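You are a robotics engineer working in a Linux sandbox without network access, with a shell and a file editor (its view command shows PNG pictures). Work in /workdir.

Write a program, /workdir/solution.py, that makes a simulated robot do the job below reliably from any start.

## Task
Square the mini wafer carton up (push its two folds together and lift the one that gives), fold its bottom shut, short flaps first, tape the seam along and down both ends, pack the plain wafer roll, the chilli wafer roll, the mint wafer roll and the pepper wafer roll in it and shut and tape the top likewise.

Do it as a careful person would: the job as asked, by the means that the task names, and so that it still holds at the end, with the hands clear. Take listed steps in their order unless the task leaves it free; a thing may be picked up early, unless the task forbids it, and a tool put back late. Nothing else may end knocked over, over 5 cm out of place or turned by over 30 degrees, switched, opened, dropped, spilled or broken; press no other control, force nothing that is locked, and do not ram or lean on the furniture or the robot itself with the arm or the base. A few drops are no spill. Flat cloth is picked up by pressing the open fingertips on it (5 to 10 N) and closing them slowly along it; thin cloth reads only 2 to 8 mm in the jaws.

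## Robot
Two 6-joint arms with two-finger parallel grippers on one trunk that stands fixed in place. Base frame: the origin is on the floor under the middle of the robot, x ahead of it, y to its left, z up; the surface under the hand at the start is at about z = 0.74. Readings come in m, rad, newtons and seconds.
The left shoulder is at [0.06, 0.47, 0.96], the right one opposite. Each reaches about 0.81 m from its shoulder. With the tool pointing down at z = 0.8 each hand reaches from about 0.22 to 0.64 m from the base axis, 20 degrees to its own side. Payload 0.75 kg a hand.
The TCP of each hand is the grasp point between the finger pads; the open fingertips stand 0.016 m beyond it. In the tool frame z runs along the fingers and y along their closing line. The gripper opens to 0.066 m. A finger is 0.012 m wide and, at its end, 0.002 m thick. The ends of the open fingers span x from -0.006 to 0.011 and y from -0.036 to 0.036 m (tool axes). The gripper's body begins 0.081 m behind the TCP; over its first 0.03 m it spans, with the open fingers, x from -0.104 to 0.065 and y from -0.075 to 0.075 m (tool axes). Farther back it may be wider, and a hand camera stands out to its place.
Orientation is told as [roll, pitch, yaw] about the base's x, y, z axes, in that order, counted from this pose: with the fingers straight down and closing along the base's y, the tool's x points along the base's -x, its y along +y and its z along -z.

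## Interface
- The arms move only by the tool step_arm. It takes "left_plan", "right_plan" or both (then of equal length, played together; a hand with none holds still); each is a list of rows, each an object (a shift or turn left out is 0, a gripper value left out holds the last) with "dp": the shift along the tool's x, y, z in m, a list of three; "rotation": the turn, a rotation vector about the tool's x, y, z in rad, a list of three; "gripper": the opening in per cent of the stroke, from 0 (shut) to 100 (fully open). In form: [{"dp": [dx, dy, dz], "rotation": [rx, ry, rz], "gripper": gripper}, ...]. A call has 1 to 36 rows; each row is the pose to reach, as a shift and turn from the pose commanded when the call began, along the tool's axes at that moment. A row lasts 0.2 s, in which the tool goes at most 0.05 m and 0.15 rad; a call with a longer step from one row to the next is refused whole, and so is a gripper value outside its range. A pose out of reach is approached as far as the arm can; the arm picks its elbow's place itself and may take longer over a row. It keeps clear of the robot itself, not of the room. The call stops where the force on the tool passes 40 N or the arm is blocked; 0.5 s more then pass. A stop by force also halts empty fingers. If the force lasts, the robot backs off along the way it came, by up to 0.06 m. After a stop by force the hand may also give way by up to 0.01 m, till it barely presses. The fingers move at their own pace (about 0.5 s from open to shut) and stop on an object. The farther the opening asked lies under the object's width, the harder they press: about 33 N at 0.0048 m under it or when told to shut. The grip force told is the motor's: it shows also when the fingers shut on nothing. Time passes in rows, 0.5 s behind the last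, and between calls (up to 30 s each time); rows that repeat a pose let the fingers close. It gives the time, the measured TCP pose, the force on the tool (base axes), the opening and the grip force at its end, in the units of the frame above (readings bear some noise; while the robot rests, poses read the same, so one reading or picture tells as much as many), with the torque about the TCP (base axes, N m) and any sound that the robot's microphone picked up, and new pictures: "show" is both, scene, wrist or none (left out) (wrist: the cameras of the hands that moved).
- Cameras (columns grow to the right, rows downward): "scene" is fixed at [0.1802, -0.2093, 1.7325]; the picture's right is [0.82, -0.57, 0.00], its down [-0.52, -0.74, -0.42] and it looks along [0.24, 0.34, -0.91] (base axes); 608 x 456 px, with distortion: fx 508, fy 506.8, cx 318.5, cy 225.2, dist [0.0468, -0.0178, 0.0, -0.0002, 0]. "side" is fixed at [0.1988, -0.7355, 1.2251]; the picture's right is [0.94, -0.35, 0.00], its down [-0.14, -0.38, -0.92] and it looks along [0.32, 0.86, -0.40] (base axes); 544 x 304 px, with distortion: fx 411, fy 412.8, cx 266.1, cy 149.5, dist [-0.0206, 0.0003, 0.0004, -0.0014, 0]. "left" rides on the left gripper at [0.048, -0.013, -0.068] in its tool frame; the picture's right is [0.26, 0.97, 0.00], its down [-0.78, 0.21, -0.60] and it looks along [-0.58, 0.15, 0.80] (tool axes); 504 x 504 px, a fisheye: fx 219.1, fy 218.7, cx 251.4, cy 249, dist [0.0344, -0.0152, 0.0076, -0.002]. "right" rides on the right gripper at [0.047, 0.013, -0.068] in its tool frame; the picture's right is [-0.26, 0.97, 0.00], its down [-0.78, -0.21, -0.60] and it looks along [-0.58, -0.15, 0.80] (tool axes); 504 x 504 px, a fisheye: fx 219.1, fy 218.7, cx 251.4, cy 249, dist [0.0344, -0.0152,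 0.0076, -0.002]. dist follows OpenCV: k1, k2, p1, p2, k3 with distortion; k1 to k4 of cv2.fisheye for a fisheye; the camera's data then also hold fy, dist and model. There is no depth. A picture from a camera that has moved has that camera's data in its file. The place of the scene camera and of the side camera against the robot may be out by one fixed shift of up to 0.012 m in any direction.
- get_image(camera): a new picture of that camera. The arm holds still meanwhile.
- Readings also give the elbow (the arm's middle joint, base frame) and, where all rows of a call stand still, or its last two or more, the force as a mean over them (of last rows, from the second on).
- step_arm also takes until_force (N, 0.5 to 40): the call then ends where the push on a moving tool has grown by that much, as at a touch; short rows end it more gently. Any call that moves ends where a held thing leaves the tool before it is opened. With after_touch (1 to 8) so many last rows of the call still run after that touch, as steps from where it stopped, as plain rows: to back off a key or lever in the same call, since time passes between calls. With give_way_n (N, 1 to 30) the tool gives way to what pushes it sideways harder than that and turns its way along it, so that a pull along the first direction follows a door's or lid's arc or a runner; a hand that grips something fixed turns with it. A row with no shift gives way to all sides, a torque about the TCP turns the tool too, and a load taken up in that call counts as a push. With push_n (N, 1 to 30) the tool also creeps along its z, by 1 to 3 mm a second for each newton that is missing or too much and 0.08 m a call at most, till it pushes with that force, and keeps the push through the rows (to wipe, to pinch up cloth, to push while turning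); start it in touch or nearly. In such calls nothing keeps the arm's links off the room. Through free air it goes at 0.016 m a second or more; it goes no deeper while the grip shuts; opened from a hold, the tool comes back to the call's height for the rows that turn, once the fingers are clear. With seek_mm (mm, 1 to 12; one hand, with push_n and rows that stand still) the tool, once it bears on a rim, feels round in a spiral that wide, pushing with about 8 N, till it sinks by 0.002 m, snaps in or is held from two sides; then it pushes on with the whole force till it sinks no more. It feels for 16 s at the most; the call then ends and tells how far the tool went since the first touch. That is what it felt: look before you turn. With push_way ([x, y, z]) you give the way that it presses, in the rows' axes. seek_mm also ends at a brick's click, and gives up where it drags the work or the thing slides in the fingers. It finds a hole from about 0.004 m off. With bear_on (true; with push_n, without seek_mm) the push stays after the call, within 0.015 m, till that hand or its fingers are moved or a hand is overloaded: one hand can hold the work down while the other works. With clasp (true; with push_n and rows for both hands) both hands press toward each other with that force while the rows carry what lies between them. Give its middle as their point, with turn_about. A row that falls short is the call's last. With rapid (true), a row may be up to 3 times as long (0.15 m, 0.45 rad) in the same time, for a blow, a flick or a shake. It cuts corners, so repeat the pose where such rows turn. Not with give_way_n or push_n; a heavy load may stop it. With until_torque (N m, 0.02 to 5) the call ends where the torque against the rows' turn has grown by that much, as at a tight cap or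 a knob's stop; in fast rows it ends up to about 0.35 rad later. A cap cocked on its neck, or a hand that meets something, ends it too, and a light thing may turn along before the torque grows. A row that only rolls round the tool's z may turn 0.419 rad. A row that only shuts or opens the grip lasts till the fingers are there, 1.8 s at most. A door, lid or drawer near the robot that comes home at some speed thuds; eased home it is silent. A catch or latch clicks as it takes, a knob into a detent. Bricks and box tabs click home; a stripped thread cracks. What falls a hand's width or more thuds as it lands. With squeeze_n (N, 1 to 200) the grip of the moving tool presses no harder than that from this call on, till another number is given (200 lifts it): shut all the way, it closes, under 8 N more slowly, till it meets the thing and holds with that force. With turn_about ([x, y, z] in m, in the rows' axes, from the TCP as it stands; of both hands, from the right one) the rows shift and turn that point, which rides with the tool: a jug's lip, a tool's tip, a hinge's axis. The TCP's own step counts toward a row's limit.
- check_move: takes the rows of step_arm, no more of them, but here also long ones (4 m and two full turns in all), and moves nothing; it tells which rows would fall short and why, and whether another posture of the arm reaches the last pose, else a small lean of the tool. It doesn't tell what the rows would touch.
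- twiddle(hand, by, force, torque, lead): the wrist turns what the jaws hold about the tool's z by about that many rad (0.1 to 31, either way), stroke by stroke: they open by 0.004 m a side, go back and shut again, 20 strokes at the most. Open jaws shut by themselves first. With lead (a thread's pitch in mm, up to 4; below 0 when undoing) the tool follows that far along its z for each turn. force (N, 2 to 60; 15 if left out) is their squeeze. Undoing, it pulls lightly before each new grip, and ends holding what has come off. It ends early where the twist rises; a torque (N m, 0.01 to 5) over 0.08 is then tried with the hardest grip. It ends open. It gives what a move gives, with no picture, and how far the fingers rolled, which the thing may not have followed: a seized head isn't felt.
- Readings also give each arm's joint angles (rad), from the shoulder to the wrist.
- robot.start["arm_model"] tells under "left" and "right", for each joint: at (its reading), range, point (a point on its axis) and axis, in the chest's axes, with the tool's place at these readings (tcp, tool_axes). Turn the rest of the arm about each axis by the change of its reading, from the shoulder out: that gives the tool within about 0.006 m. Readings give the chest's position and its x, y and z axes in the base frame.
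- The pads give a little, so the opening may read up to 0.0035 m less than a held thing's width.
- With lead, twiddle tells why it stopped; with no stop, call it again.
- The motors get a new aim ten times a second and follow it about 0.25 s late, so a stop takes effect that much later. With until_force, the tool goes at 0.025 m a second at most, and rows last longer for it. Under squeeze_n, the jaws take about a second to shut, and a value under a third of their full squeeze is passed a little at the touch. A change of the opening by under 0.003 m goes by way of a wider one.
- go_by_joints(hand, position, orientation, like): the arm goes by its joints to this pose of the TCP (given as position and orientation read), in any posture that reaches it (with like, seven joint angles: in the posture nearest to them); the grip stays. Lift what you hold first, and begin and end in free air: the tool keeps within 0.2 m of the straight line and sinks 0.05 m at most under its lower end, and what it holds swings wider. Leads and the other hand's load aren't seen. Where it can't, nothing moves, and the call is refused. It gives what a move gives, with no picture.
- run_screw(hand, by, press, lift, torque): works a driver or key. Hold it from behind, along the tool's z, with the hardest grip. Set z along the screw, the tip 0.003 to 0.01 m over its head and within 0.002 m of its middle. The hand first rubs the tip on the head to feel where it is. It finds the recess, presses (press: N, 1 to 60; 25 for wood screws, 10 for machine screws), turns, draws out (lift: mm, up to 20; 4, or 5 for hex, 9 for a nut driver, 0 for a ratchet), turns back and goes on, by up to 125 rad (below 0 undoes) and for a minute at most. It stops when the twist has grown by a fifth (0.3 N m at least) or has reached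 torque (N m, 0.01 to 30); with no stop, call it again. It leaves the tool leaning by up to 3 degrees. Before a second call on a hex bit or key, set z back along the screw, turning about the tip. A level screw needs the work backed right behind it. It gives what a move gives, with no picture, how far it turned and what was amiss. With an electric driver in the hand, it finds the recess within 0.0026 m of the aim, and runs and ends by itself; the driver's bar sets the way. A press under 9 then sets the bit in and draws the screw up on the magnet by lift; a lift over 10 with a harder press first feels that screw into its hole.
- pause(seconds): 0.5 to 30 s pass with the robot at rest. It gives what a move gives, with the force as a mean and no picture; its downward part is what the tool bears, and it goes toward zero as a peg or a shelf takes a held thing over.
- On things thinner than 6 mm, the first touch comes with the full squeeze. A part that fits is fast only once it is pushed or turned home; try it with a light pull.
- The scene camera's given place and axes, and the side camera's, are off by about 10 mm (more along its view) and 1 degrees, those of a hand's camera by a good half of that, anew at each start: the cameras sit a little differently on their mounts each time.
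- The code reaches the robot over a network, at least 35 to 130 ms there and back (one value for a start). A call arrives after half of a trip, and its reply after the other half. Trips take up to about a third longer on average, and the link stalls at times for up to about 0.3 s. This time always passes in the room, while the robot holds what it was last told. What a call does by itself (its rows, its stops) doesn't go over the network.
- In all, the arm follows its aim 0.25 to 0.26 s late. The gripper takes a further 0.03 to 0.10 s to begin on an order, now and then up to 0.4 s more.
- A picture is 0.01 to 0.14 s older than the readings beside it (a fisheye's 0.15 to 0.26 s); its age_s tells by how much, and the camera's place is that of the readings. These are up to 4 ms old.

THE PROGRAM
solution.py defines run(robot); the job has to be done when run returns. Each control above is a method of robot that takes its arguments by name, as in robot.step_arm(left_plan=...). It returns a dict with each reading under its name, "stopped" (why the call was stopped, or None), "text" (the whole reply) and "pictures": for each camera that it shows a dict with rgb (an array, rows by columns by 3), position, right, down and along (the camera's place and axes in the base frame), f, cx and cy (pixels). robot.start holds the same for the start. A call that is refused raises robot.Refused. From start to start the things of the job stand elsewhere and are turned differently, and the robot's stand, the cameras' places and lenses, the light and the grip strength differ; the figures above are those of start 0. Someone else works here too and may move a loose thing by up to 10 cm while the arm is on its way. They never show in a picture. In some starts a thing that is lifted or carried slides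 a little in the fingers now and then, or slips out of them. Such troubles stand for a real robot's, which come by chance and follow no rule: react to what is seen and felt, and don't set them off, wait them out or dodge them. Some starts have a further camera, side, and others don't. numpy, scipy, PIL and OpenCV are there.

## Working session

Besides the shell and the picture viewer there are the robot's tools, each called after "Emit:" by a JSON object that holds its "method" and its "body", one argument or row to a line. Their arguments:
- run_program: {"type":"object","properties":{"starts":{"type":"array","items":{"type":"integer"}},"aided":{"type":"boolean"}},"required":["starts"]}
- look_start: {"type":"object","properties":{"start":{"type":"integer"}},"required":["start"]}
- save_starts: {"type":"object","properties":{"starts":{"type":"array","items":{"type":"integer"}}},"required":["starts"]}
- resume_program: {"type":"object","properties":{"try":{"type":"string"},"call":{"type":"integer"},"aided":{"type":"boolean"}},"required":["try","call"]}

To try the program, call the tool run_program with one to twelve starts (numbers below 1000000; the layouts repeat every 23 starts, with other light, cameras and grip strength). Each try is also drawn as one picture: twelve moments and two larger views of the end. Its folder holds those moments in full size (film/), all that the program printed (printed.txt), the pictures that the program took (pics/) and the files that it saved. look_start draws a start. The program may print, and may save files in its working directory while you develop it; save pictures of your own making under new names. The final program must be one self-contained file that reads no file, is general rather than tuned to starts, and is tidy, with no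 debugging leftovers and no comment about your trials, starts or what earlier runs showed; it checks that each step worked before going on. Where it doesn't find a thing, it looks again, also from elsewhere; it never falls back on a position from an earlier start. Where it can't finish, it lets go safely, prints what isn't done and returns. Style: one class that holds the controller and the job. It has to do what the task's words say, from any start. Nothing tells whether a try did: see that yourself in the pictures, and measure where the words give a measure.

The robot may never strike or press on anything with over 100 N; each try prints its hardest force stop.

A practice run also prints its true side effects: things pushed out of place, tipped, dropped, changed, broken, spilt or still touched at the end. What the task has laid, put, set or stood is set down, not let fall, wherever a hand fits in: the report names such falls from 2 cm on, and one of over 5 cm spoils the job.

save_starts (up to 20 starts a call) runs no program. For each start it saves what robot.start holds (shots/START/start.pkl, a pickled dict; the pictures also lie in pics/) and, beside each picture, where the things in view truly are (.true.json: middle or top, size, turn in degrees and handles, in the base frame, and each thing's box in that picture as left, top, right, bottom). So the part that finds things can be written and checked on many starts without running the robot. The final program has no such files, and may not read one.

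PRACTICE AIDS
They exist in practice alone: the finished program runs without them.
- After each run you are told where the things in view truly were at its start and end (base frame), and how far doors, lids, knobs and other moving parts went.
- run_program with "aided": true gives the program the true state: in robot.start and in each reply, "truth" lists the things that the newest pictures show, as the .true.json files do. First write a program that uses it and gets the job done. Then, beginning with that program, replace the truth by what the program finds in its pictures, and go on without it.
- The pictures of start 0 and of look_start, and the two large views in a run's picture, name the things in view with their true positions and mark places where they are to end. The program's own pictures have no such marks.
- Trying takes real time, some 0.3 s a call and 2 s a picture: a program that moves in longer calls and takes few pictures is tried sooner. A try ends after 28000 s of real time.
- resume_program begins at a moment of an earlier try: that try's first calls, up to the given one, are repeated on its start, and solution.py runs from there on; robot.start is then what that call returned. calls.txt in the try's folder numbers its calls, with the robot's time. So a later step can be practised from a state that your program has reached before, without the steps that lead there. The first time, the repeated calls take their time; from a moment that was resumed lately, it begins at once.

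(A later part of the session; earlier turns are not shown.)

Emit:
{"method": "resume_program", "body": {
  "try": "076_start9",
  "call": 105,
  "aided": true
}}

```text
start 9: the program ran to its end; ended at 207 s after 17 calls; force stops 2, the hardest at 41 N; side effects: mixed case right is still touched; mixed case left is still touched; picture: runs/077_start9/film.png
truly, at the start (base frame, m): mini wafer carton middle [0.365, 0.032, 0.742], turned -90.0 degrees; plain wafer roll middle [0.25, 0.27, 0.765], turned -88.0 degrees; mini wafer carton inside top [0.33, 0.032, 0.816], turned -90.0 degrees; chilli wafer roll middle [0.336, 0.262, 0.765], turned -93.0 degrees; mint wafer roll middle [0.422, 0.27, 0.765], turned -89.0 degrees; pepper wafer roll middle [0.508, 0.262, 0.765], turned -92.0 degrees; mini wafer carton front bottom flap middle [0.287, 0.032, 0.742], turned to 0.0 degrees (shut 90.0, open 0.0); mini wafer carton left bottom flap middle [0.291, 0.08, 0.748], turned to 0.0 degrees (shut 90.0, open 0.0); mini wafer carton left wall middle [0.365, 0.08, 0.748], turned to 2.0 degrees (shut 90.0, open 0.0); mini wafer carton back bottom flap middle [0.287, -0.112, 0.751], turned to 0.0 degrees (shut 90.0, open 0.0); mini wafer carton back wall middle [0.365, -0.112, 0.751], turned to 178.0 degrees (shut 90.0, open 0.0); mini wafer carton front top flap middle [0.443, 0.032, 0.742], turned to 0.0 degrees (shut 90.0, open 0.0); mini wafer carton left top flap middle [0.439, 0.08, 0.748], turned to 0.0 degrees (shut 90.0, open 0.0); mini wafer carton right bottom flap middle [0.291, -0.16, 0.744], turned to -0.0 degrees (shut 90.0, open 0.0); mini wafer carton right wall middle [0.365, -0.16, 0.744], turned to 2.0 degrees (shut 90.0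, open 0.0); mini wafer carton back top flap middle [0.443, -0.112, 0.751], turned to 0.0 degrees (shut 90.0, open 0.0)
truly, at the end (base frame, m): mini wafer carton middle [0.386, 0.003, 0.753], turned -91.0 degrees; plain wafer roll middle [0.25, 0.27, 0.765], turned -88.0 degrees; mini wafer carton inside top [0.352, 0.01, 0.827], turned -91.0 degrees; chilli wafer roll middle [0.336, 0.262, 0.765], turned -93.0 degrees; mint wafer roll middle [0.422, 0.27, 0.765], turned -89.0 degrees; pepper wafer roll middle [0.508, 0.262, 0.765], turned -92.0 degrees; mini wafer carton right wall middle [0.384, -0.152, 0.83], turned to 57.1 degrees (shut 90.0, open 0.0); mini wafer carton left wall middle [0.387, 0.091, 0.809], turned to 57.1 degrees (shut 90.0, open 0.0); mini wafer carton right bottom flap middle [0.31, -0.151, 0.83], turned to -0.0 degrees (shut 90.0, open 0.0); mini wafer carton right top flap middle [0.457, -0.153, 0.83], turned to -0.2 degrees (shut 90.0, open 0.0); mini wafer carton left bottom flap middle [0.314, 0.092, 0.809], turned to 0.0 degrees (shut 90.0, open 0.0); mini wafer carton left top flap middle [0.461, 0.089, 0.809], turned to 0.1 degrees (shut 90.0, open 0.0); mini wafer carton back wall middle [0.385, -0.064, 0.885], turned to 122.9 degrees (shut 90.0, open 0.0); mini wafer carton back bottom flap middle [0.307, -0.063, 0.885], turned to 0.3 degrees (shut 90.0, open 0.0); mini wafer carton back top flap middle [0.463, -0.065, 0.885], turned to 0.5 degrees (shut 90.0, open 0.0); mini wafer carton front bottom flap middle [0.308, 0.004, 0.753], turned to 0.5 degrees (shut 90.0, open 0.0)
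truly, parts that move: mini wafer carton front bottom flap turns from 90 (shut) to 0 (open) degrees: 0 at the start, 0 to 0.5 on the way, 0.5 at the end; mini wafer carton left bottom flap turns from 90 (shut) to 0 (open) degrees: 0 at the start, 0 to 0 on the way, 0 at the end; mini wafer carton left wall turns from 90 (shut) to 0 (open) degrees: 2 at the start, 2 to 135 on the way, 57.1 at the end; mini wafer carton back bottom flap turns from 90 (shut) to 0 (open) degrees: 0 at the start, 0 to 0.3 on the way, 0.3 at the end; mini wafer carton back wall turns from 90 (shut) to 0 (open) degrees: 178 at the start, 45 to 178 on the way, 122.9 at the end; mini wafer carton front top flap turns from 90 (shut) to 0 (open) degrees: 0 at the start, -0.1 to 0.2 on the way, 0.2 at the end; mini wafer carton left top flap turns from 90 (shut) to 0 (open) degrees: 0 at the start, 0 to 0.1 on the way, 0.1 at the end; mini wafer carton right bottom flap turns from 90 (shut) to 0 (open) degrees: -0 at the start, -0 to -0 on the way, -0 at the end
{'x': np.float64(0.3833889936825923), 'y': np.float64(-0.025010765963168306), 'z': 0.74, 'yaw': np.float64(89.15557441124801), 'roll': 0, 'shear': np.float64(83.74392787039854), 'lower': 0, 'near': 0, 'far': 0, 'left': 0, 'right': 0}
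#107 start wall 83 bot ?/0/0/-0 top ?/0/0/-0 c=388,-28,816 yaw -92 tilt 0 
#108 run |l 386,123,815 e=1,-1,-1 F=-2,2,1 g=0/26 |r 383,-174,817 e=1,-1,1 F=-3,-1,1 g=0/26 
#110 near wall 83 bot 0/0/0/-0 top ?/0/0/-0 c=388,-28,816 yaw -92 tilt 0 
#111 run |l 387,99,815 e=2,-0,-0 F=-2,1,2 g=0/26 |r 382,-150,816 e=1,-1,0 F=-3,-3,1 g=0/26 
#113 at wall 83 bot 0/0/0/-0 top ?/0/0/-0 c=388,-28,816 yaw -92 tilt 0 
#114 run |l 386,97,815 e=1,-3,-1 F=-2,5,2 g=0/26 |r 384,-149,816 e=2,0,0 F=-2,-4,1 g=0/26 
#116 3 wall 81 bot 0/0/0/-0 top ?/0/0/-0 c=388,-30,816 yaw -92 tilt 0 
#117 run |l 387,95,816 e=1,-5,0 F=-1,3,0 g=0/26 |r 383,-146,816 e=2,3,1 F=-2,-5,1 g=0/25 
#119 6 wall 69 bot 0/0/0/-0 top ?/0/0/-0 c=388,-32,823 yaw -91 tilt 4 
#120 run |l 382,92,816 e=-3,-8,1 F=-2,4,1 g=0/26 |r 381,-143,817 e=-0,7,2 F=-3,-4,1 g=0/26 
#122 10 wall 57 bot 0/0/0/-0 top ?/0/0/-0 c=386,-30,819 yaw -91 tilt 5
```

```bash
cd /workdir && wc -l src/*.py && cat src/0_head.py src/1_motion.py
```

```text
  191 src/0_head.py
  206 src/1_motion.py
  194 src/2_vision.py
  249 src/3_find.py
  131 src/4_square.py
   86 src/5_shut.py
  165 src/6_tape.py
   96 src/7_pack.py
   66 src/8_job.py
 1384 total
"""Square up the mini wafer carton, shut and tape its bottom, pack four rolls, shut and tape its top.

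Lengths are in metres, forces in newtons, joint angles in radians and all other angles in degrees.
A pose is (position, axes); a row of a motion is (position, axes, jaw gap or None).
"""
import contextlib
import math

import cv2
import numpy as np
from scipy import sparse
from scipy.spatial.transform import Rotation

X, Y, Z = np.eye(3)
HANDS = ('left', 'right')
SIDE = {'left': 1, 'right': -1}
TABLE = 0.74

# The arms; the left one mirrors the right one.
SHOULDER = np.array([0.06, -0.47, 0.96])
MIRROR = np.diag([1.0, -1.0, 1.0])
TOOL_DOWN = np.diag([-1.0, 1.0, -1.0])
UPPER_ARM, FOREARM, HAND, ELBOW_BEND = 0.3059, 0.3, 0.1997, 0.1974
JOINT_LOW = np.array([-3.054, -1.815, 0.035, -3.054, -1.832, -3.054])
JOINT_HIGH = np.array([3.054, 1.221, 3.106, 3.054, 2.199, 3.054])
JOINT_STIFFNESS = np.array([150.0, 230.0, 220.0, 55.0, 75.0, 10.0])
STROKE, TIP = 0.066, 0.016
FINGER = np.array([(x, y, 0.019) for x in (-0.006, 0.004) for y in (-0.002, 0.005)]
                  + [(x, y, -0.06) for x in (-0.028, 0.028) for y in (-0.001, 0.034)])
HAND_HULL = np.array(
    [(0, y, TIP) for y in (-0.035, 0, 0.035)] + [(x, y, -0.035) for x in (-0.012, 0.012) for y in (-0.048, 0.048)]
    + [(x, y, z) for x in (-0.028, 0.028) for y in (-0.075, -0.03, 0.03, 0.075) for z in (-0.081, -0.111)]
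    + [(x, y, z) for x in (-0.104, -0.065) for y in (-0.022, 0.022) for z in (-0.096, -0.13)]
    + [(0.065, y, -0.066) for y in (-0.025, 0.025)]
    + [(x, y, -0.2) for x in (-0.035, 0.035) for y in (-0.035, 0.035)])
CALIBRATION_POSTURES = np.array([
    (-0.07, 0.44, 1.82, 1.02, 1.16, -1.89), (1.33, -0.23, 2.15, -0.96, 0.85, -2.74),
    (1.52, 0.97, 0.56, -0.65, 1.82, -0.33), (1.36, -0.01, 2.26, -1.29, 0.82, 0.33),
    (0.84, 1.03, 0.50, 0.61, 1.59, 1.85), (-0.01, 0.05, 2.11, 1.01, 1.28, 2.09),
    (0.85, 0.20, 1.45, 0.30, 1.15, 0.60)])

# The carton: inner length and width, flap length, the card's thickness, and the hinges' heights over its middle.
LENGTH, WIDTH, FLAP, CARD = 0.24, 0.145, 0.073, 0.0036
LONG_HINGE, SHORT_HINGE = 0.041, 0.037
END = LENGTH / 2 + CARD
RIM = 0.002
FLAPS = ('near', 'far', 'left', 'right')
CLOSING_SITE, PACKING_SITE = (0.366, -0.05), (0.366, 0.015)
TAPING_SITE, TURNING_SITE = (0.383, -0.094, 144), (0.385, -0.04, 90)
ROLLS, ROLL_RADIUS = ('plain', 'chilli', 'mint', 'pepper'), 0.025

# Colours: the range of hue, and the saturations at which a pixel begins to count and counts in full.
COLOURS = {'card': (24, 100, 0.12, 0.26), 'red': (-30, 24, 0.14, 0.3), 'label': (26, 48, 0.45, 0.6),
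           'plain': (50, 95, 0.55, 0.8), 'chilli': (-15, 24, 0.5, 0.9),
           'mint': (110, 175, 0.25, 0.55), 'pepper': (190, 260, 0.22, 0.45)}


def sin(angle):
    return math.sin(math.radians(angle))


def cos(angle):
    return math.cos(math.radians(angle))


def unit(vector):
    return np.asarray(vector, float) / np.linalg.norm(vector)


def heading(angle):
    return np.array([cos(angle), sin(angle), 0.0])


def rotation(vector):
    return Rotation.from_rotvec(vector).as_matrix()


def rotation_vector(matrix):
    return Rotation.from_matrix(matrix).as_rotvec()


def turn(axis, angle):
    return rotation(unit(axis) * math.radians(angle))


def about_y(radians):
    c, s = math.cos(radians), math.sin(radians)
    return np.array([[c, 0, s], [0, 1, 0], [-s, 0, c]])


def about_z(radians):
    c, s = math.cos(radians), math.sin(radians)
    return np.array([[c, -s, 0], [s, c, 0], [0, 0, 1]])


def frame(along, x):
    """Tool axes with the fingers pointing `along` and the tool's x as near to `x` as can be."""
    along = unit(along)
    x = unit(x - along * (x @ along))
    return np.column_stack([x, np.cross(along, x), along])


def tip_at(point, axes, gap=None):
    return point - axes[:, 2] * TIP, axes, gap


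def between(start, end, count):
    """`count` evenly spaced poses after `start`, the last one at `end`."""
    swing = rotation_vector(end[1] @ start[1].T)
    return [(start[0] + (end[0] - start[0]) * k / count, rotation(swing * k / count) @ start[1])
            for k in range(1, count + 1)]


def distance(a, b):
    """The shift (m) and the turn (rad) between two poses."""
    return np.linalg.norm(a[0] - b[0]), np.linalg.norm(rotation_vector(a[1] @ b[1].T))


def forward(hand, q):
    elbow = SHOULDER + about_z(q[0]) @ about_y(q[1] + ELBOW_BEND)[:, 2] * UPPER_ARM
    forearm = about_z(q[0]) @ about_y(q[1] + q[2])
    axes = forearm @ about_z(q[3]) @ about_y(q[4]) @ about_z(q[5])
    position = elbow + forearm[:, 2] * FOREARM + axes[:, 2] * HAND
    return (MIRROR @ position, MIRROR @ axes @ MIRROR) if hand == 'left' else (position, axes)


def inverse(hand, pose, near=None):
    """The joint angles for a pose (those nearest to `near`, if given), or None beyond the arm's length."""
    position, axes = (MIRROR @ pose[0], MIRROR @ pose[1] @ MIRROR) if hand == 'left' else pose[:2]
    wrist = position - axes[:, 2] * HAND - SHOULDER
    bend = (wrist @ wrist - UPPER_ARM ** 2 - FOREARM ** 2) / (2 * UPPER_ARM * FOREARM)
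    if abs(bend) > 1:
        return None
    elbow, waist = math.acos(bend), math.atan2(wrist[1], wrist[0])
    shoulder = (math.atan2(math.hypot(wrist[0], wrist[1]), wrist[2])
                - math.atan2(FOREARM * math.sin(elbow), UPPER_ARM + FOREARM * bend))
    rest = (about_z(waist) @ about_y(shoulder + elbow)).T @ axes
    q = np.array([waist, shoulder - ELBOW_BEND, elbow + ELBOW_BEND, math.atan2(rest[1, 2], rest[0, 2]),
                  math.acos(np.clip(rest[2, 2], -1, 1)), math.atan2(rest[2, 1], -rest[2, 0])])
    if near is None:
        return q
    options = np.array([q, q * [1, 1, 1, 1, -1, 1] + [0, 0, 0, math.pi, 0, math.pi]])
    options = near + (options - near + math.pi) % math.tau - math.pi
    return options[np.abs(options - near).sum(axis=1).argmin()]


def jacobian(hand, q):
    position, axes = forward(hand, q)
    columns = []
    for nudge in np.eye(6) * 1e-5:
        moved, turned = forward(hand, q + nudge)
        spin = turned @ axes.T
        columns.append([*(moved - position), spin[2, 1], spin[0, 2], spin[1, 0]])
    return np.array(columns).T / 1e-5


def joint_lag(q, way):
    """How far the soft joints come to rest behind their command, having last moved `way` (-1 to 1)."""
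    lever = UPPER_ARM * math.sin(q[1] + ELBOW_BEND) + 0.6 * FOREARM * math.sin(q[1] + q[2]) + 0.01
    rising = np.array([3.2, 1.2 - 14 * lever, 3.4, 3.0, 3.5, 3.3])
    falling = np.array([-2.9, -15 - 82 * lever, -13.6, -3.0, -3.7, -3.3])
    return (rising + falling + way * (rising - falling)) / 2000


def ramp(values, low, high):
    return np.clip((values - low) / (high - low), 0, 1)


def slab(centre, *half_edges):
    """The corners of a block."""
    corners = np.array([centre], float)
    for edge in half_edges:
        corners = np.vstack([corners + edge, corners - edge])
    return corners


def disc(centre, first, second, half_height):
    """Points round both rims of a cylinder."""
    angles = np.linspace(0, math.tau, 24, endpoint=False)[:, None]
    rim = centre + np.cos(angles) * first + np.sin(angles) * second
    return np.vstack([rim + half_height, rim - half_height])


# The tape gun in its own frame: handle, roll, hub and the tape's run to the roller.
GUN_PARTS = [(slab((X + Y) * 0.001, X * 0.065, Y * 0.0105, Z * 0.015), 'red'),
             (disc(np.array([0.125, 0.0275, 0]), X * 0.054, Y * 0.054, Z * 0.025), 'card'),
             (disc(np.array([0.125, 0.0275, 0.025]), X * 0.0355, Y * 0.0355, Z * 0.001), 'red'),
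             (slab(np.array([0.198, 0.003, 0]), np.array([0.024, -0.046, 0]), Z * 0.025), 'card')]
ROLLER, ROLLER_RADIUS, GUN_GRASP, GUN_WEIGHT = np.array([0.23, -0.03, 0]), 0.015, 0.04, 3.4


class CartonJob:
    """The arms' controller, the vision and the job. A step that fails raises RuntimeError."""

    def __init__(self, robot):
        self.robot = robot
        self.reply = robot.start
        self.offset = {hand: np.zeros(6) for hand in HANDS}
        self.sent, self.aim, self.joints, self.way, self.push, self.anchored = {}, {}, {}, {}, {}, {}
        self.told_mount = {}
        for hand in HANDS:
            self.take_over(hand)
            position, axes = self.read_pose(hand)
            place, view = self.told_camera(robot.start['pictures'][hand])
            self.told_mount[hand] = axes.T @ (place - position), axes.T @ view
        self.mount = dict(self.told_mount)
        self.white = {}
        self.load = {hand: np.zeros((0, 3)) for hand in HANDS}
        self.sounds = ''
        self.leaflet_foot = 0.62
        self.box = None
        self.gun = self.gun_place = self.held = None
        self.rolls, self.packed = {}, {}
        self.taped = False

    # ------------------------------------------------------------------ moving the arms

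    def read_pose(self, hand):
        axes = Rotation.from_euler('xyz', self.reply[hand + '_orientation']).as_matrix() @ TOOL_DOWN
        return np.array(self.reply[hand + '_position']), axes

    def read_joints(self, hand):
        return np.delete(np.array(self.reply[hand + '_joint angles']), 2)

    def pose(self, hand):
        """Where the tool truly is."""
        return forward(hand, self.read_joints(hand) + self.offset[hand])

    def gap(self, hand):
        return self.reply[hand + '_finger_gap']

    def holding(self, hand):
        return len(self.load[hand]) > 0

    def take_over(self, hand):
        """Go on from where the arm stands; its command is unknown until it next goes by its joints."""
        self.sent[hand], self.aim[hand] = self.read_pose(hand), self.pose(hand)
        self.joints[hand] = self.read_joints(hand)
        self.way[hand], self.push[hand], self.anchored[hand] = np.zeros(6), np.zeros(3), False

    def solve(self, hand, pose, near=None, margin=0.0):
        """The joint readings that truly put the tool at a pose, or None if it is out of reach."""
        q = inverse(hand, pose, None if near is None else near + self.offset[hand])
        if q is None:
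            return None
        q = q - self.offset[hand]
        return q if min((q - JOINT_LOW).min(), (JOINT_HIGH - q).min()) >= margin else None

    def call(self, control, **arguments):
        try:
            self.reply = getattr(self.robot, control)(**arguments)
        except self.robot.Refused as refusal:
            raise RuntimeError(f'the robot refused a move ({refusal})') from refusal
        self.sounds += ' '.join(line for line in self.reply['text'].split('\n') if 'heard' in line)

    def commands(self, hand, track, push, rise):
        """For each row: the command that makes up for the joints' lag and adds the push, and the arm's state."""
        q, way, rows = self.joints[hand], self.way[hand], []
        for k, row in enumerate(track):
            goal = self.solve(hand, row, q)
            if goal is None or np.abs(goal - q).max() > 0.8:
                raise RuntimeError(f'the {hand} arm does not reach {np.round(row[0], 3)}')
            way, q = np.clip(way + (goal - q) / 0.002, -1, 1), goal
            force = self.push[hand] + (push - self.push[hand]) * min(1, (k + 1) / rise)
            give = jacobian(hand, q)[:3].T @ force / JOINT_STIFFNESS if force.any() else 0
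            rows.append((forward(hand, q + joint_lag(q, way) + give), row[:2], q, way, row[2]))
        return rows

    def play(self, tracks, push=None, rise=None, hold=1, **options):
        """Run one list of rows for each hand. `push` (a force for each hand) builds up over `rise` rows and stays."""
        count = max(map(len, tracks.values()))
        push = {hand: np.array((push or {}).get(hand, self.push[hand]), float) for hand in tracks}
        plans = {hand: self.commands(hand, track + track[-1:] * (count + hold - len(track)), push[hand], rise or count)
                 for hand, track in tracks.items()}
        rows, last = [], dict(self.sent)
        for k in range(count + hold):
            spans = np.array([distance(last[hand], plan[k][0]) for hand, plan in plans.items()])
            pieces = max(1, math.ceil((spans / (0.049, 0.147)).max()))
            lines = {hand: between(last[hand], plan[k][0], pieces) for hand, plan in plans.items()}
            rows += [{hand: (lines[hand][j], *plans[hand][k][1:]) for hand in plans} for j in range(pieces)]
            last = {hand: plan[k][0] for hand, plan in plans.items()}
        self.push.update(push)
        for first in range(0, len(rows), 36):
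            chunk, arguments = rows[first:first + 36], dict(options)
            for hand in plans:
                position, axes = self.sent[hand]
                arguments[hand + '_plan'] = [
                    {'dp': (axes.T @ (command[0] - position)).tolist(),
                     'rotation': rotation_vector(axes.T @ command[1]).tolist(),
                     **({} if gap is None else {'gripper': float(np.clip(100 * gap / STROKE, 0, 100))})}
                    for command, *_, gap in (row[hand] for row in chunk)]
            self.call('step_arm', **arguments)
            for hand in plans:
                self.sent[hand], self.aim[hand], self.joints[hand], self.way[hand] = chunk[-1][hand][:4]
            if self.reply['stopped']:
                for hand in plans:
                    self.take_over(hand)
                raise RuntimeError(self.reply['stopped'])

    def move(self, goals, speed=0.025, spin=0.1, rows=1, **options):
        """Straight lines through one row, or a list of rows, for each hand; `speed` and `spin` are per row."""
        goals = {hand: goal if isinstance(goal, list) else [goal] for hand, goal in goals.items()}
        tracks, last = {hand: [] for hand in goals}, dict(self.aim)
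        for k in range(max(map(len, goals.values()))):
            leg = {hand: goal[min(k, len(goal) - 1)] for hand, goal in goals.items()}
            spans = np.array([distance(last[hand], row) for hand, row in leg.items()])
            count = max(rows, math.ceil((spans / (speed, spin)).max() - 1e-6))
            for hand, row in leg.items():
                tracks[hand] += [(*pose, row[2]) for pose in between(last[hand], row, count)]
            last = leg
        self.play(tracks, **options)

    def shift(self, shifts, **options):
        self.move({hand: (self.aim[hand][0] + by, self.aim[hand][1], None) for hand, by in shifts.items()}, **options)

    def sweep(self, row_at, keys, rows, hands=HANDS, **options):
        """Follow `row_at(hand, *key)` while the key glides through `keys`, in `rows` rows from each to the next."""
        keys = np.array(keys, float)
        steps = [a + (b - a) * k / rows for a, b in zip(keys, keys[1:]) for k in range(1, rows + 1)]
        self.play({hand: [row_at(hand, *key) for key in [keys[0]] + steps] for hand in hands}, **options)

    def grip(self, hand, gap, **options):
        self.play({hand: [(*self.aim[hand], gap)]}, hold=3, **options)

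    def press(self, push, rows=4):
        self.play({hand: [(*self.aim[hand], None)] * rows for hand in push}, push=push, hold=2)

    def release(self, shifts, **options):
        self.shift(shifts, push=dict.fromkeys(shifts, np.zeros(3)), rise=1, **options)

    def clearance(self, hand, pose):
        """How far a hand and its load keep from the table's things, the deck, the leaflet and the other hand."""
        points = pose[0] + np.vstack([HAND_HULL, self.load[hand]]) @ pose[1].T
        x, _, z = points.T
        other = self.aim['left' if hand == 'right' else 'right']
        room = [z - 0.8, np.maximum(x - 0.165, z - 0.835), (self.leaflet_foot - x) * sin(60) + (z - TABLE) * cos(60),
                np.linalg.norm(points - other[0] + other[1][:, 2] * 0.08, axis=1) - 0.11]
        if self.box is not None:
            centre, axes = self.box_frame(self.box)
            corners = (np.vstack(self.box_slabs(self.box)) - centre) @ axes
            local = (points - centre) @ axes
            room.append(np.maximum(corners.min(axis=0) - local, local - corners.max(axis=0)).max(axis=1))
        return np.array([part.min() for part in room])

    def route(self, hand, goal):
        """Joint postures that lead to the goal's through free air."""
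        start = self.joints[hand]

        def room(q):
            return self.clearance(hand, forward(hand, q + self.offset[hand]))

        def free(a, b):
            needed = np.minimum(0.025, np.minimum(room(a), room(b)) - 0.003)
            shares = np.linspace(0, 1, 3 + int(np.abs(b - a).max() / 0.05))[1:-1]
            return all((room(a + (b - a) * share) >= needed).all() for share in shares)

        def raised(q, height):
            position, axes = forward(hand, q + self.offset[hand])
            lifted = self.solve(hand, (position + Z * height, axes), q, 0.02)
            return q - [0, 2 * height, 0, 0, 0, 0] if lifted is None else lifted

        rest = self.solve(hand, self.rest_pose(hand))
        detours = [[]] + [[raised(start, a), raised(goal, b)][(a == 0):2 - (b == 0)] for a, b in (
            (0, 0.05), (0.05, 0), (0.05, 0.05), (0, 0.11), (0.11, 0), (0.11, 0.11), (0.18, 0.18))]
        detours += [[rest], [raised(start, 0.08), rest, raised(goal, 0.08)], [raised(start, 0.2), rest, raised(goal, 0.2)]]
        for detour in detours:
            stops = [start, *detour, goal]
            if all(free(a, b) for a, b in zip(stops, stops[1:])):
                return stops
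        raise RuntimeError(f'the {hand} arm finds no free way')

    def travel(self, goals, hold=1):
        """Go through free air to a row for each hand."""
        tracks = {}
        for hand, row in goals.items():
            goal = self.solve(hand, row)
            if goal is None:
                raise RuntimeError(f'the {hand} arm does not reach {np.round(row[0], 3)}')
            stops, tracks[hand] = self.route(hand, goal), []
            for a, b in zip(stops, stops[1:]):
                shift, swing = distance(forward(hand, a), forward(hand, b))
                count = math.ceil(max(shift / 0.04, swing / 0.13, np.abs(b - a).max() / 0.17, 1))
                tracks[hand] += [(*forward(hand, a + (b - a) * k / count + self.offset[hand]), row[2])
                                 for k in range(1, count + 1)]
        self.play(tracks, push={hand: self.push[hand] * self.holding(hand) for hand in goals}, hold=hold)
        for hand in goals:
            if not self.anchored[hand]:
                q = self.joints[hand]
                position, axes = self.sent[hand] = forward(hand, q + joint_lag(q, self.way[hand]))
                self.call('go_by_joints', hand=hand, position=position.tolist(), like=np.insert(q, 2, 0).tolist(),
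                          orientation=Rotation.from_matrix(axes @ TOOL_DOWN).as_euler('xyz').tolist())
                self.anchored[hand] = not self.reply['stopped']

    @staticmethod
    def rest_pose(hand, gap=None):
        return np.array([0.3, SIDE[hand] * 0.42, 1.05]), TOOL_DOWN, gap
```

```bash
cd /workdir && cat src/4_square.py src/8_job.py
```

```text
    # ------------------------------------------------------------------ squaring the carton up

    def fold_row(self, hand, box, out=0.0, height=TABLE):
        """Slightly open fingers that stand on the table, the inner one level with the crack in a fold."""
        lean, gap = {'left': (24, 0.003), 'right': (23, 0.0185)}[hand]
        outward = heading(box['yaw']) * SIDE[hand]
        axes = frame(-outward * sin(lean) - Z * cos(lean), np.cross(Z, heading(box['yaw'])))
        corner = np.array([box['x'], box['y'], height]) + outward * ((LENGTH + WIDTH) / 2 + out)
        return tip_at(corner + (outward * cos(lean) + Z * sin(lean)) * (gap / 2 + 0.002), axes, gap)

    def fold_room(self, box):
        """How far hands at the flat carton's folds keep from the other things."""
        points = []
        for hand in HANDS:
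            position, axes, gap = self.fold_row(hand, box, 0.012)
            backs = [(x, side * (gap / 2 + 0.002 + 0.27 * back), TIP - back)
                     for x in (-0.012, 0.012) for side in (-1, 1) for back in np.linspace(0, 0.08, 9)]
            points.append(position + np.vstack([backs, HAND_HULL[7:]]) @ axes.T)
        return self.room(np.vstack(points))

    def slide_room(self, start, end):
        """How far the flat carton keeps from the other things as it slides from one place to another."""
        rim = np.array([(u, v) for u in np.linspace(-0.193, 0.193, 21) for v in np.linspace(-0.115, 0.115, 13)
                        if abs(u) > 0.19 or abs(v) > 0.11])
        points = []
        for share in np.linspace(0.2, 1, 5):
            x, y, yaw = (start[key] + (end[key] - start[key]) * share for key in ('x', 'y', 'yaw'))
            points.append((x, y, TABLE) + rim @ [heading(yaw), heading(yaw + 90)])
        return self.room(np.vstack(points))

    def placed_well(self):
        return self.fold_room(self.box) > 0.004 and abs(self.box['x'] - 0.365) < 0.045 and abs(self.box['yaw'] - 90) < 10

    def slide_flat(self):
        """Slide the flat carton, under a fingertip of each hand, to where there is room at both folds."""
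        def merit(site):
            return (min(self.fold_room(site), 0.015) + min(self.slide_room(self.box, site), 0.012)
                    - 0.04 * abs(site['x'] - 0.365) - 0.01 * abs(site['y'] + 0.04) - 0.0001 * abs(site['yaw'] - 90))

        def row(hand, x, y, yaw, height):
            outward = heading(yaw) * SIDE[hand]
            axes = frame(-outward * sin(10) - Z * cos(10), heading(yaw + 90))
            return tip_at(np.array([x, y, TABLE + 0.009 + height]) + outward * 0.13, axes, 0)

        self.approach_box(lambda hand: row(hand, self.box['x'], self.box['y'], self.box['yaw'], 0.1))
        site = max(({**self.box, 'x': x, 'y': y, 'yaw': yaw} for x in np.arange(0.335, 0.4, 0.015)
                    for y in np.arange(-0.1, 0.03, 0.008) for yaw in (85, 90, 95)), key=merit)
        start, end = ([box[key] for key in ('x', 'y', 'yaw')] for box in (self.box, site))
        self.sweep(row, [start + [0.1], start + [0.015], start + [0]], 4)
        self.press(dict.fromkeys(HANDS, -Z * 7))
        self.sweep(row, [start + [0], end + [0]], 16, hold=2)
        self.release(dict.fromkeys(HANDS, Z * 0.08))
        self.find_box(site)

    def square_up(self):
        """Push the folds together, lift the one that gives, and bend the walls well past square."""
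        self.approach_box(lambda hand: self.fold_row(hand, self.box, 0.01, TABLE + 0.1))
        box, along = dict(self.box), heading(self.box['yaw'])
        self.move({hand: self.fold_row(hand, box, 0.01, TABLE + 0.015) for hand in HANDS})
        self.move({hand: self.fold_row(hand, box, 0.01, TABLE - 0.005) for hand in HANDS}, speed=0.006, hold=2)
        table = {hand: TABLE - 0.005 + self.pose(hand)[0][2] - self.aim[hand][0][2] for hand in HANDS}
        self.move({hand: self.fold_row(hand, box, -0.002, table[hand] - 0.001) for hand in HANDS}, speed=0.004)
        self.press({'left': -along * 17, 'right': along * 17})
        self.shift({'right': Z * 0.03 + along * 0.003}, speed=0.004)
        corner = np.array([box['x'], box['y'], TABLE + CARD]) + along * (LENGTH + WIDTH) / 2
        axes = self.aim['right'][1]

        def fold(angle):
            return corner - along * (LENGTH + WIDTH * cos(angle)) + Z * WIDTH * sin(angle)

        def arc(*angles):
            return [tip_at(fold(angle) - axes[:, 1] * 0.009, axes) for angle in angles]

        self.move({'left': (*self.aim['left'], None), 'right': arc(20, 30, 40, 50, 60, 72)}, speed=0.012, rise=4,
                  push={'left': -along * 10 - Z, 'right': unit(corner - fold(60)) * 10})
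        self.press({'right': along * 8 - Z * 22})
        self.release({'left': along * 0.05 + Z * 0.11})
        self.move({'right': arc(84, 96)}, speed=0.012, push={'right': along * 3 - Z * 22})
        self.move({'right': arc(106, 115, 122)}, speed=0.012, push={'right': along * 2 - Z * 12}, hold=10)
        self.move({'right': arc(115, 105, 95, 82)}, speed=0.015, push={'right': 0 * Z}, rise=1)
        self.release({'right': Z * 0.06 - along * 0.06})
        x, y, _ = (corner + fold(83)) / 2
        self.find_box({'x': x, 'y': y, 'shear': 83}, {'shear': 25}, {})

    def clasp_row(self, hand, x, y, z, yaw, roll, slope, out=0.001):
        """A shut fingertip on an end wall: `roll` turns the hand about its fingers, which point down by `slope`."""
        along = heading(yaw)
        inward = -along * SIDE[hand]
        axes = turn(np.cross(Z, inward), slope) @ turn(along, roll) @ frame(inward, Z)
        return tip_at(np.array([x, y, z]) - inward * (END + out), axes, 0)

    def clasp(self, height):
        """Take the carton between a fingertip of each hand. Gives its x, y and yaw."""
        def key(up, out):
            return self.box['x'], self.box['y'], height + up, self.box['yaw'], -90, 38, out

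        self.approach_box(lambda hand: self.clasp_row(hand, *key(0.07, 0.07)))
        self.sweep(self.clasp_row, [key(0.07, 0.07), key(0, 0.025), key(0, 0.001)], 5)
        self.press({hand: -heading(self.box['yaw']) * SIDE[hand] * 10 for hand in HANDS})
        return self.box['x'], self.box['y'], self.box['yaw']

    def unclasp(self):
        self.release({hand: Y * SIDE[hand] * 0.025 + Z * 0.005 for hand in HANDS}, speed=0.01)
        self.shift({hand: Y * SIDE[hand] * 0.04 + Z * 0.09 for hand in HANDS})

    def stand_up(self):
        """Stand the squared carton with its bottom flaps up."""
        height, high, standing = self.box_frame(self.box)[0][2], TABLE + 0.16, TABLE + LONG_HINGE + FLAP
        (x, y, yaw), site = self.clasp(height), CLOSING_SITE
        turning = (x + site[0]) / 2, (y + site[1]) / 2, high, 90, -90, 12
        self.sweep(self.clasp_row, [(x, y, height, yaw, -90, 38), (x, y, TABLE + 0.12, yaw, -90, 25), turning], 5,
                   push={'left': -Y * 10, 'right': Y * 10})
        self.sweep(self.clasp_row, [turning, (*site, high, 90, 0, 12)], 15)
        self.sweep(self.clasp_row, [(*site, high, 90, 0, 12), (*site, standing - 0.002, 90, 0, 20)], 8, hold=2)
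        self.unclasp()
        self.find_box({'x': site[0], 'y': site[1], 'z': standing, 'yaw': 90, 'roll': 90}, {})

    def turn_over(self):
        """Stand the carton on its taped bottom."""
        height, high, standing = self.box['z'] - 0.02, TABLE + 0.16, TABLE + LONG_HINGE + CARD / 2
        (x, y, yaw), site = self.clasp(height), PACKING_SITE
        self.sweep(self.clasp_row, [(x, y, height, yaw, -90, 38), (x, y, high, 90, -90, 12)], 7,
                   push={'left': -Y * 10, 'right': Y * 10})
        self.sweep(self.clasp_row, [(x, y, high, 90, -90, 12), (x, y, high, 90, 90, 12)], 30)
        self.check('turned')
        self.sweep(self.clasp_row, [(x, y, high, 90, 90, 12), (*site, standing + 0.05, 90, 90, 35),
                                    (*site, standing + 0.016, 90, 90, 42)], 7, hold=2)
        self.check('down')
        self.unclasp()
        self.find_box({'x': site[0], 'y': site[1], 'z': standing, 'yaw': 90, 'lower': 90, **dict.fromkeys(FLAPS, 0)}, {})

    # ------------------------------------------------------------------ the job

    def retreat(self):
        """Stop pressing, draw the hands back into free air, and lay the gun down if it is in the hand."""
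        for hand in HANDS:
            if self.gap(hand) < 0.01:
                self.load[hand] = np.zeros((0, 3))
            position, axes = self.aim[hand]
            for shift in (Z * 0.02 - axes[:, 2] * 0.02 * (not self.holding(hand)), Z * max(0.01, 0.95 - position[2])):
                with contextlib.suppress(RuntimeError):
                    self.release({hand: shift})
        self.travel({'left': self.rest_pose('left')})
        if self.holding('right'):
            self.return_gun()
        self.travel({'right': self.rest_pose('right', STROKE)})

    def achieve(self, task, step, done, tries=3):
        """Repeat a step until its result is seen."""
        for _ in range(tries):
            if done():
                break
            try:
                step()
            except RuntimeError as trouble:
                print(f'Trouble with {task}: {trouble}.')
                self.retreat()
                if self.box:
                    self.find_box()
        if not done():
            raise RuntimeError(f'{task} did not work')
        self.mark(task)

    def stands_at(self, x, y, yaw):
        return math.hypot(self.box['x'] - x, self.box['y'] - y) < 0.015 and abs(self.box['yaw'] - yaw) < 4

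    def bring_to(self, site):
        self.achieve('turning the carton', lambda: self.turn_box(*site), lambda: self.stands_at(*site))

    def tape(self):
        self.bring_to(TAPING_SITE)
        self.take_gun()
        self.tape_seam()
        self.return_gun()
        self.find_box(dict.fromkeys(FLAPS, 90), {})
        self.bring_to(TURNING_SITE)
        self.taped = self.tape_shows()

    def close(self, face):
        self.achieve(f'creasing the short {face} flaps', self.crease_short_flaps,
                     lambda: min(self.box['left'], self.box['right']) > 40)
        self.achieve(f'shutting the {face} flaps', self.shut_flaps, lambda: min(self.box['near'], self.box['far']) > 40)
        self.taped = False
        self.achieve(f'taping the {face}', self.tape, lambda: self.taped)

    def work(self):
        self.achieve('finding the things', lambda: self.survey(self.calibrate()), lambda: len(self.rolls) == len(ROLLS))
        self.achieve('making room', self.slide_flat, self.placed_well)
        self.achieve('squaring the carton up', self.square_up, lambda: self.box['shear'] > 70)
        self.achieve('standing the carton up', self.stand_up, lambda: self.box['roll'] == 90)
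        self.close('bottom')
        self.achieve('turning the carton over', self.turn_over, lambda: self.box['lower'] == 90)
        for name in ROLLS:
            self.achieve(f'packing the {name} roll', lambda: self.pack(name), lambda: name in self.packed, tries=5)
        self.close('top')
        self.travel({hand: self.rest_pose(hand, STROKE) for hand in HANDS})
```

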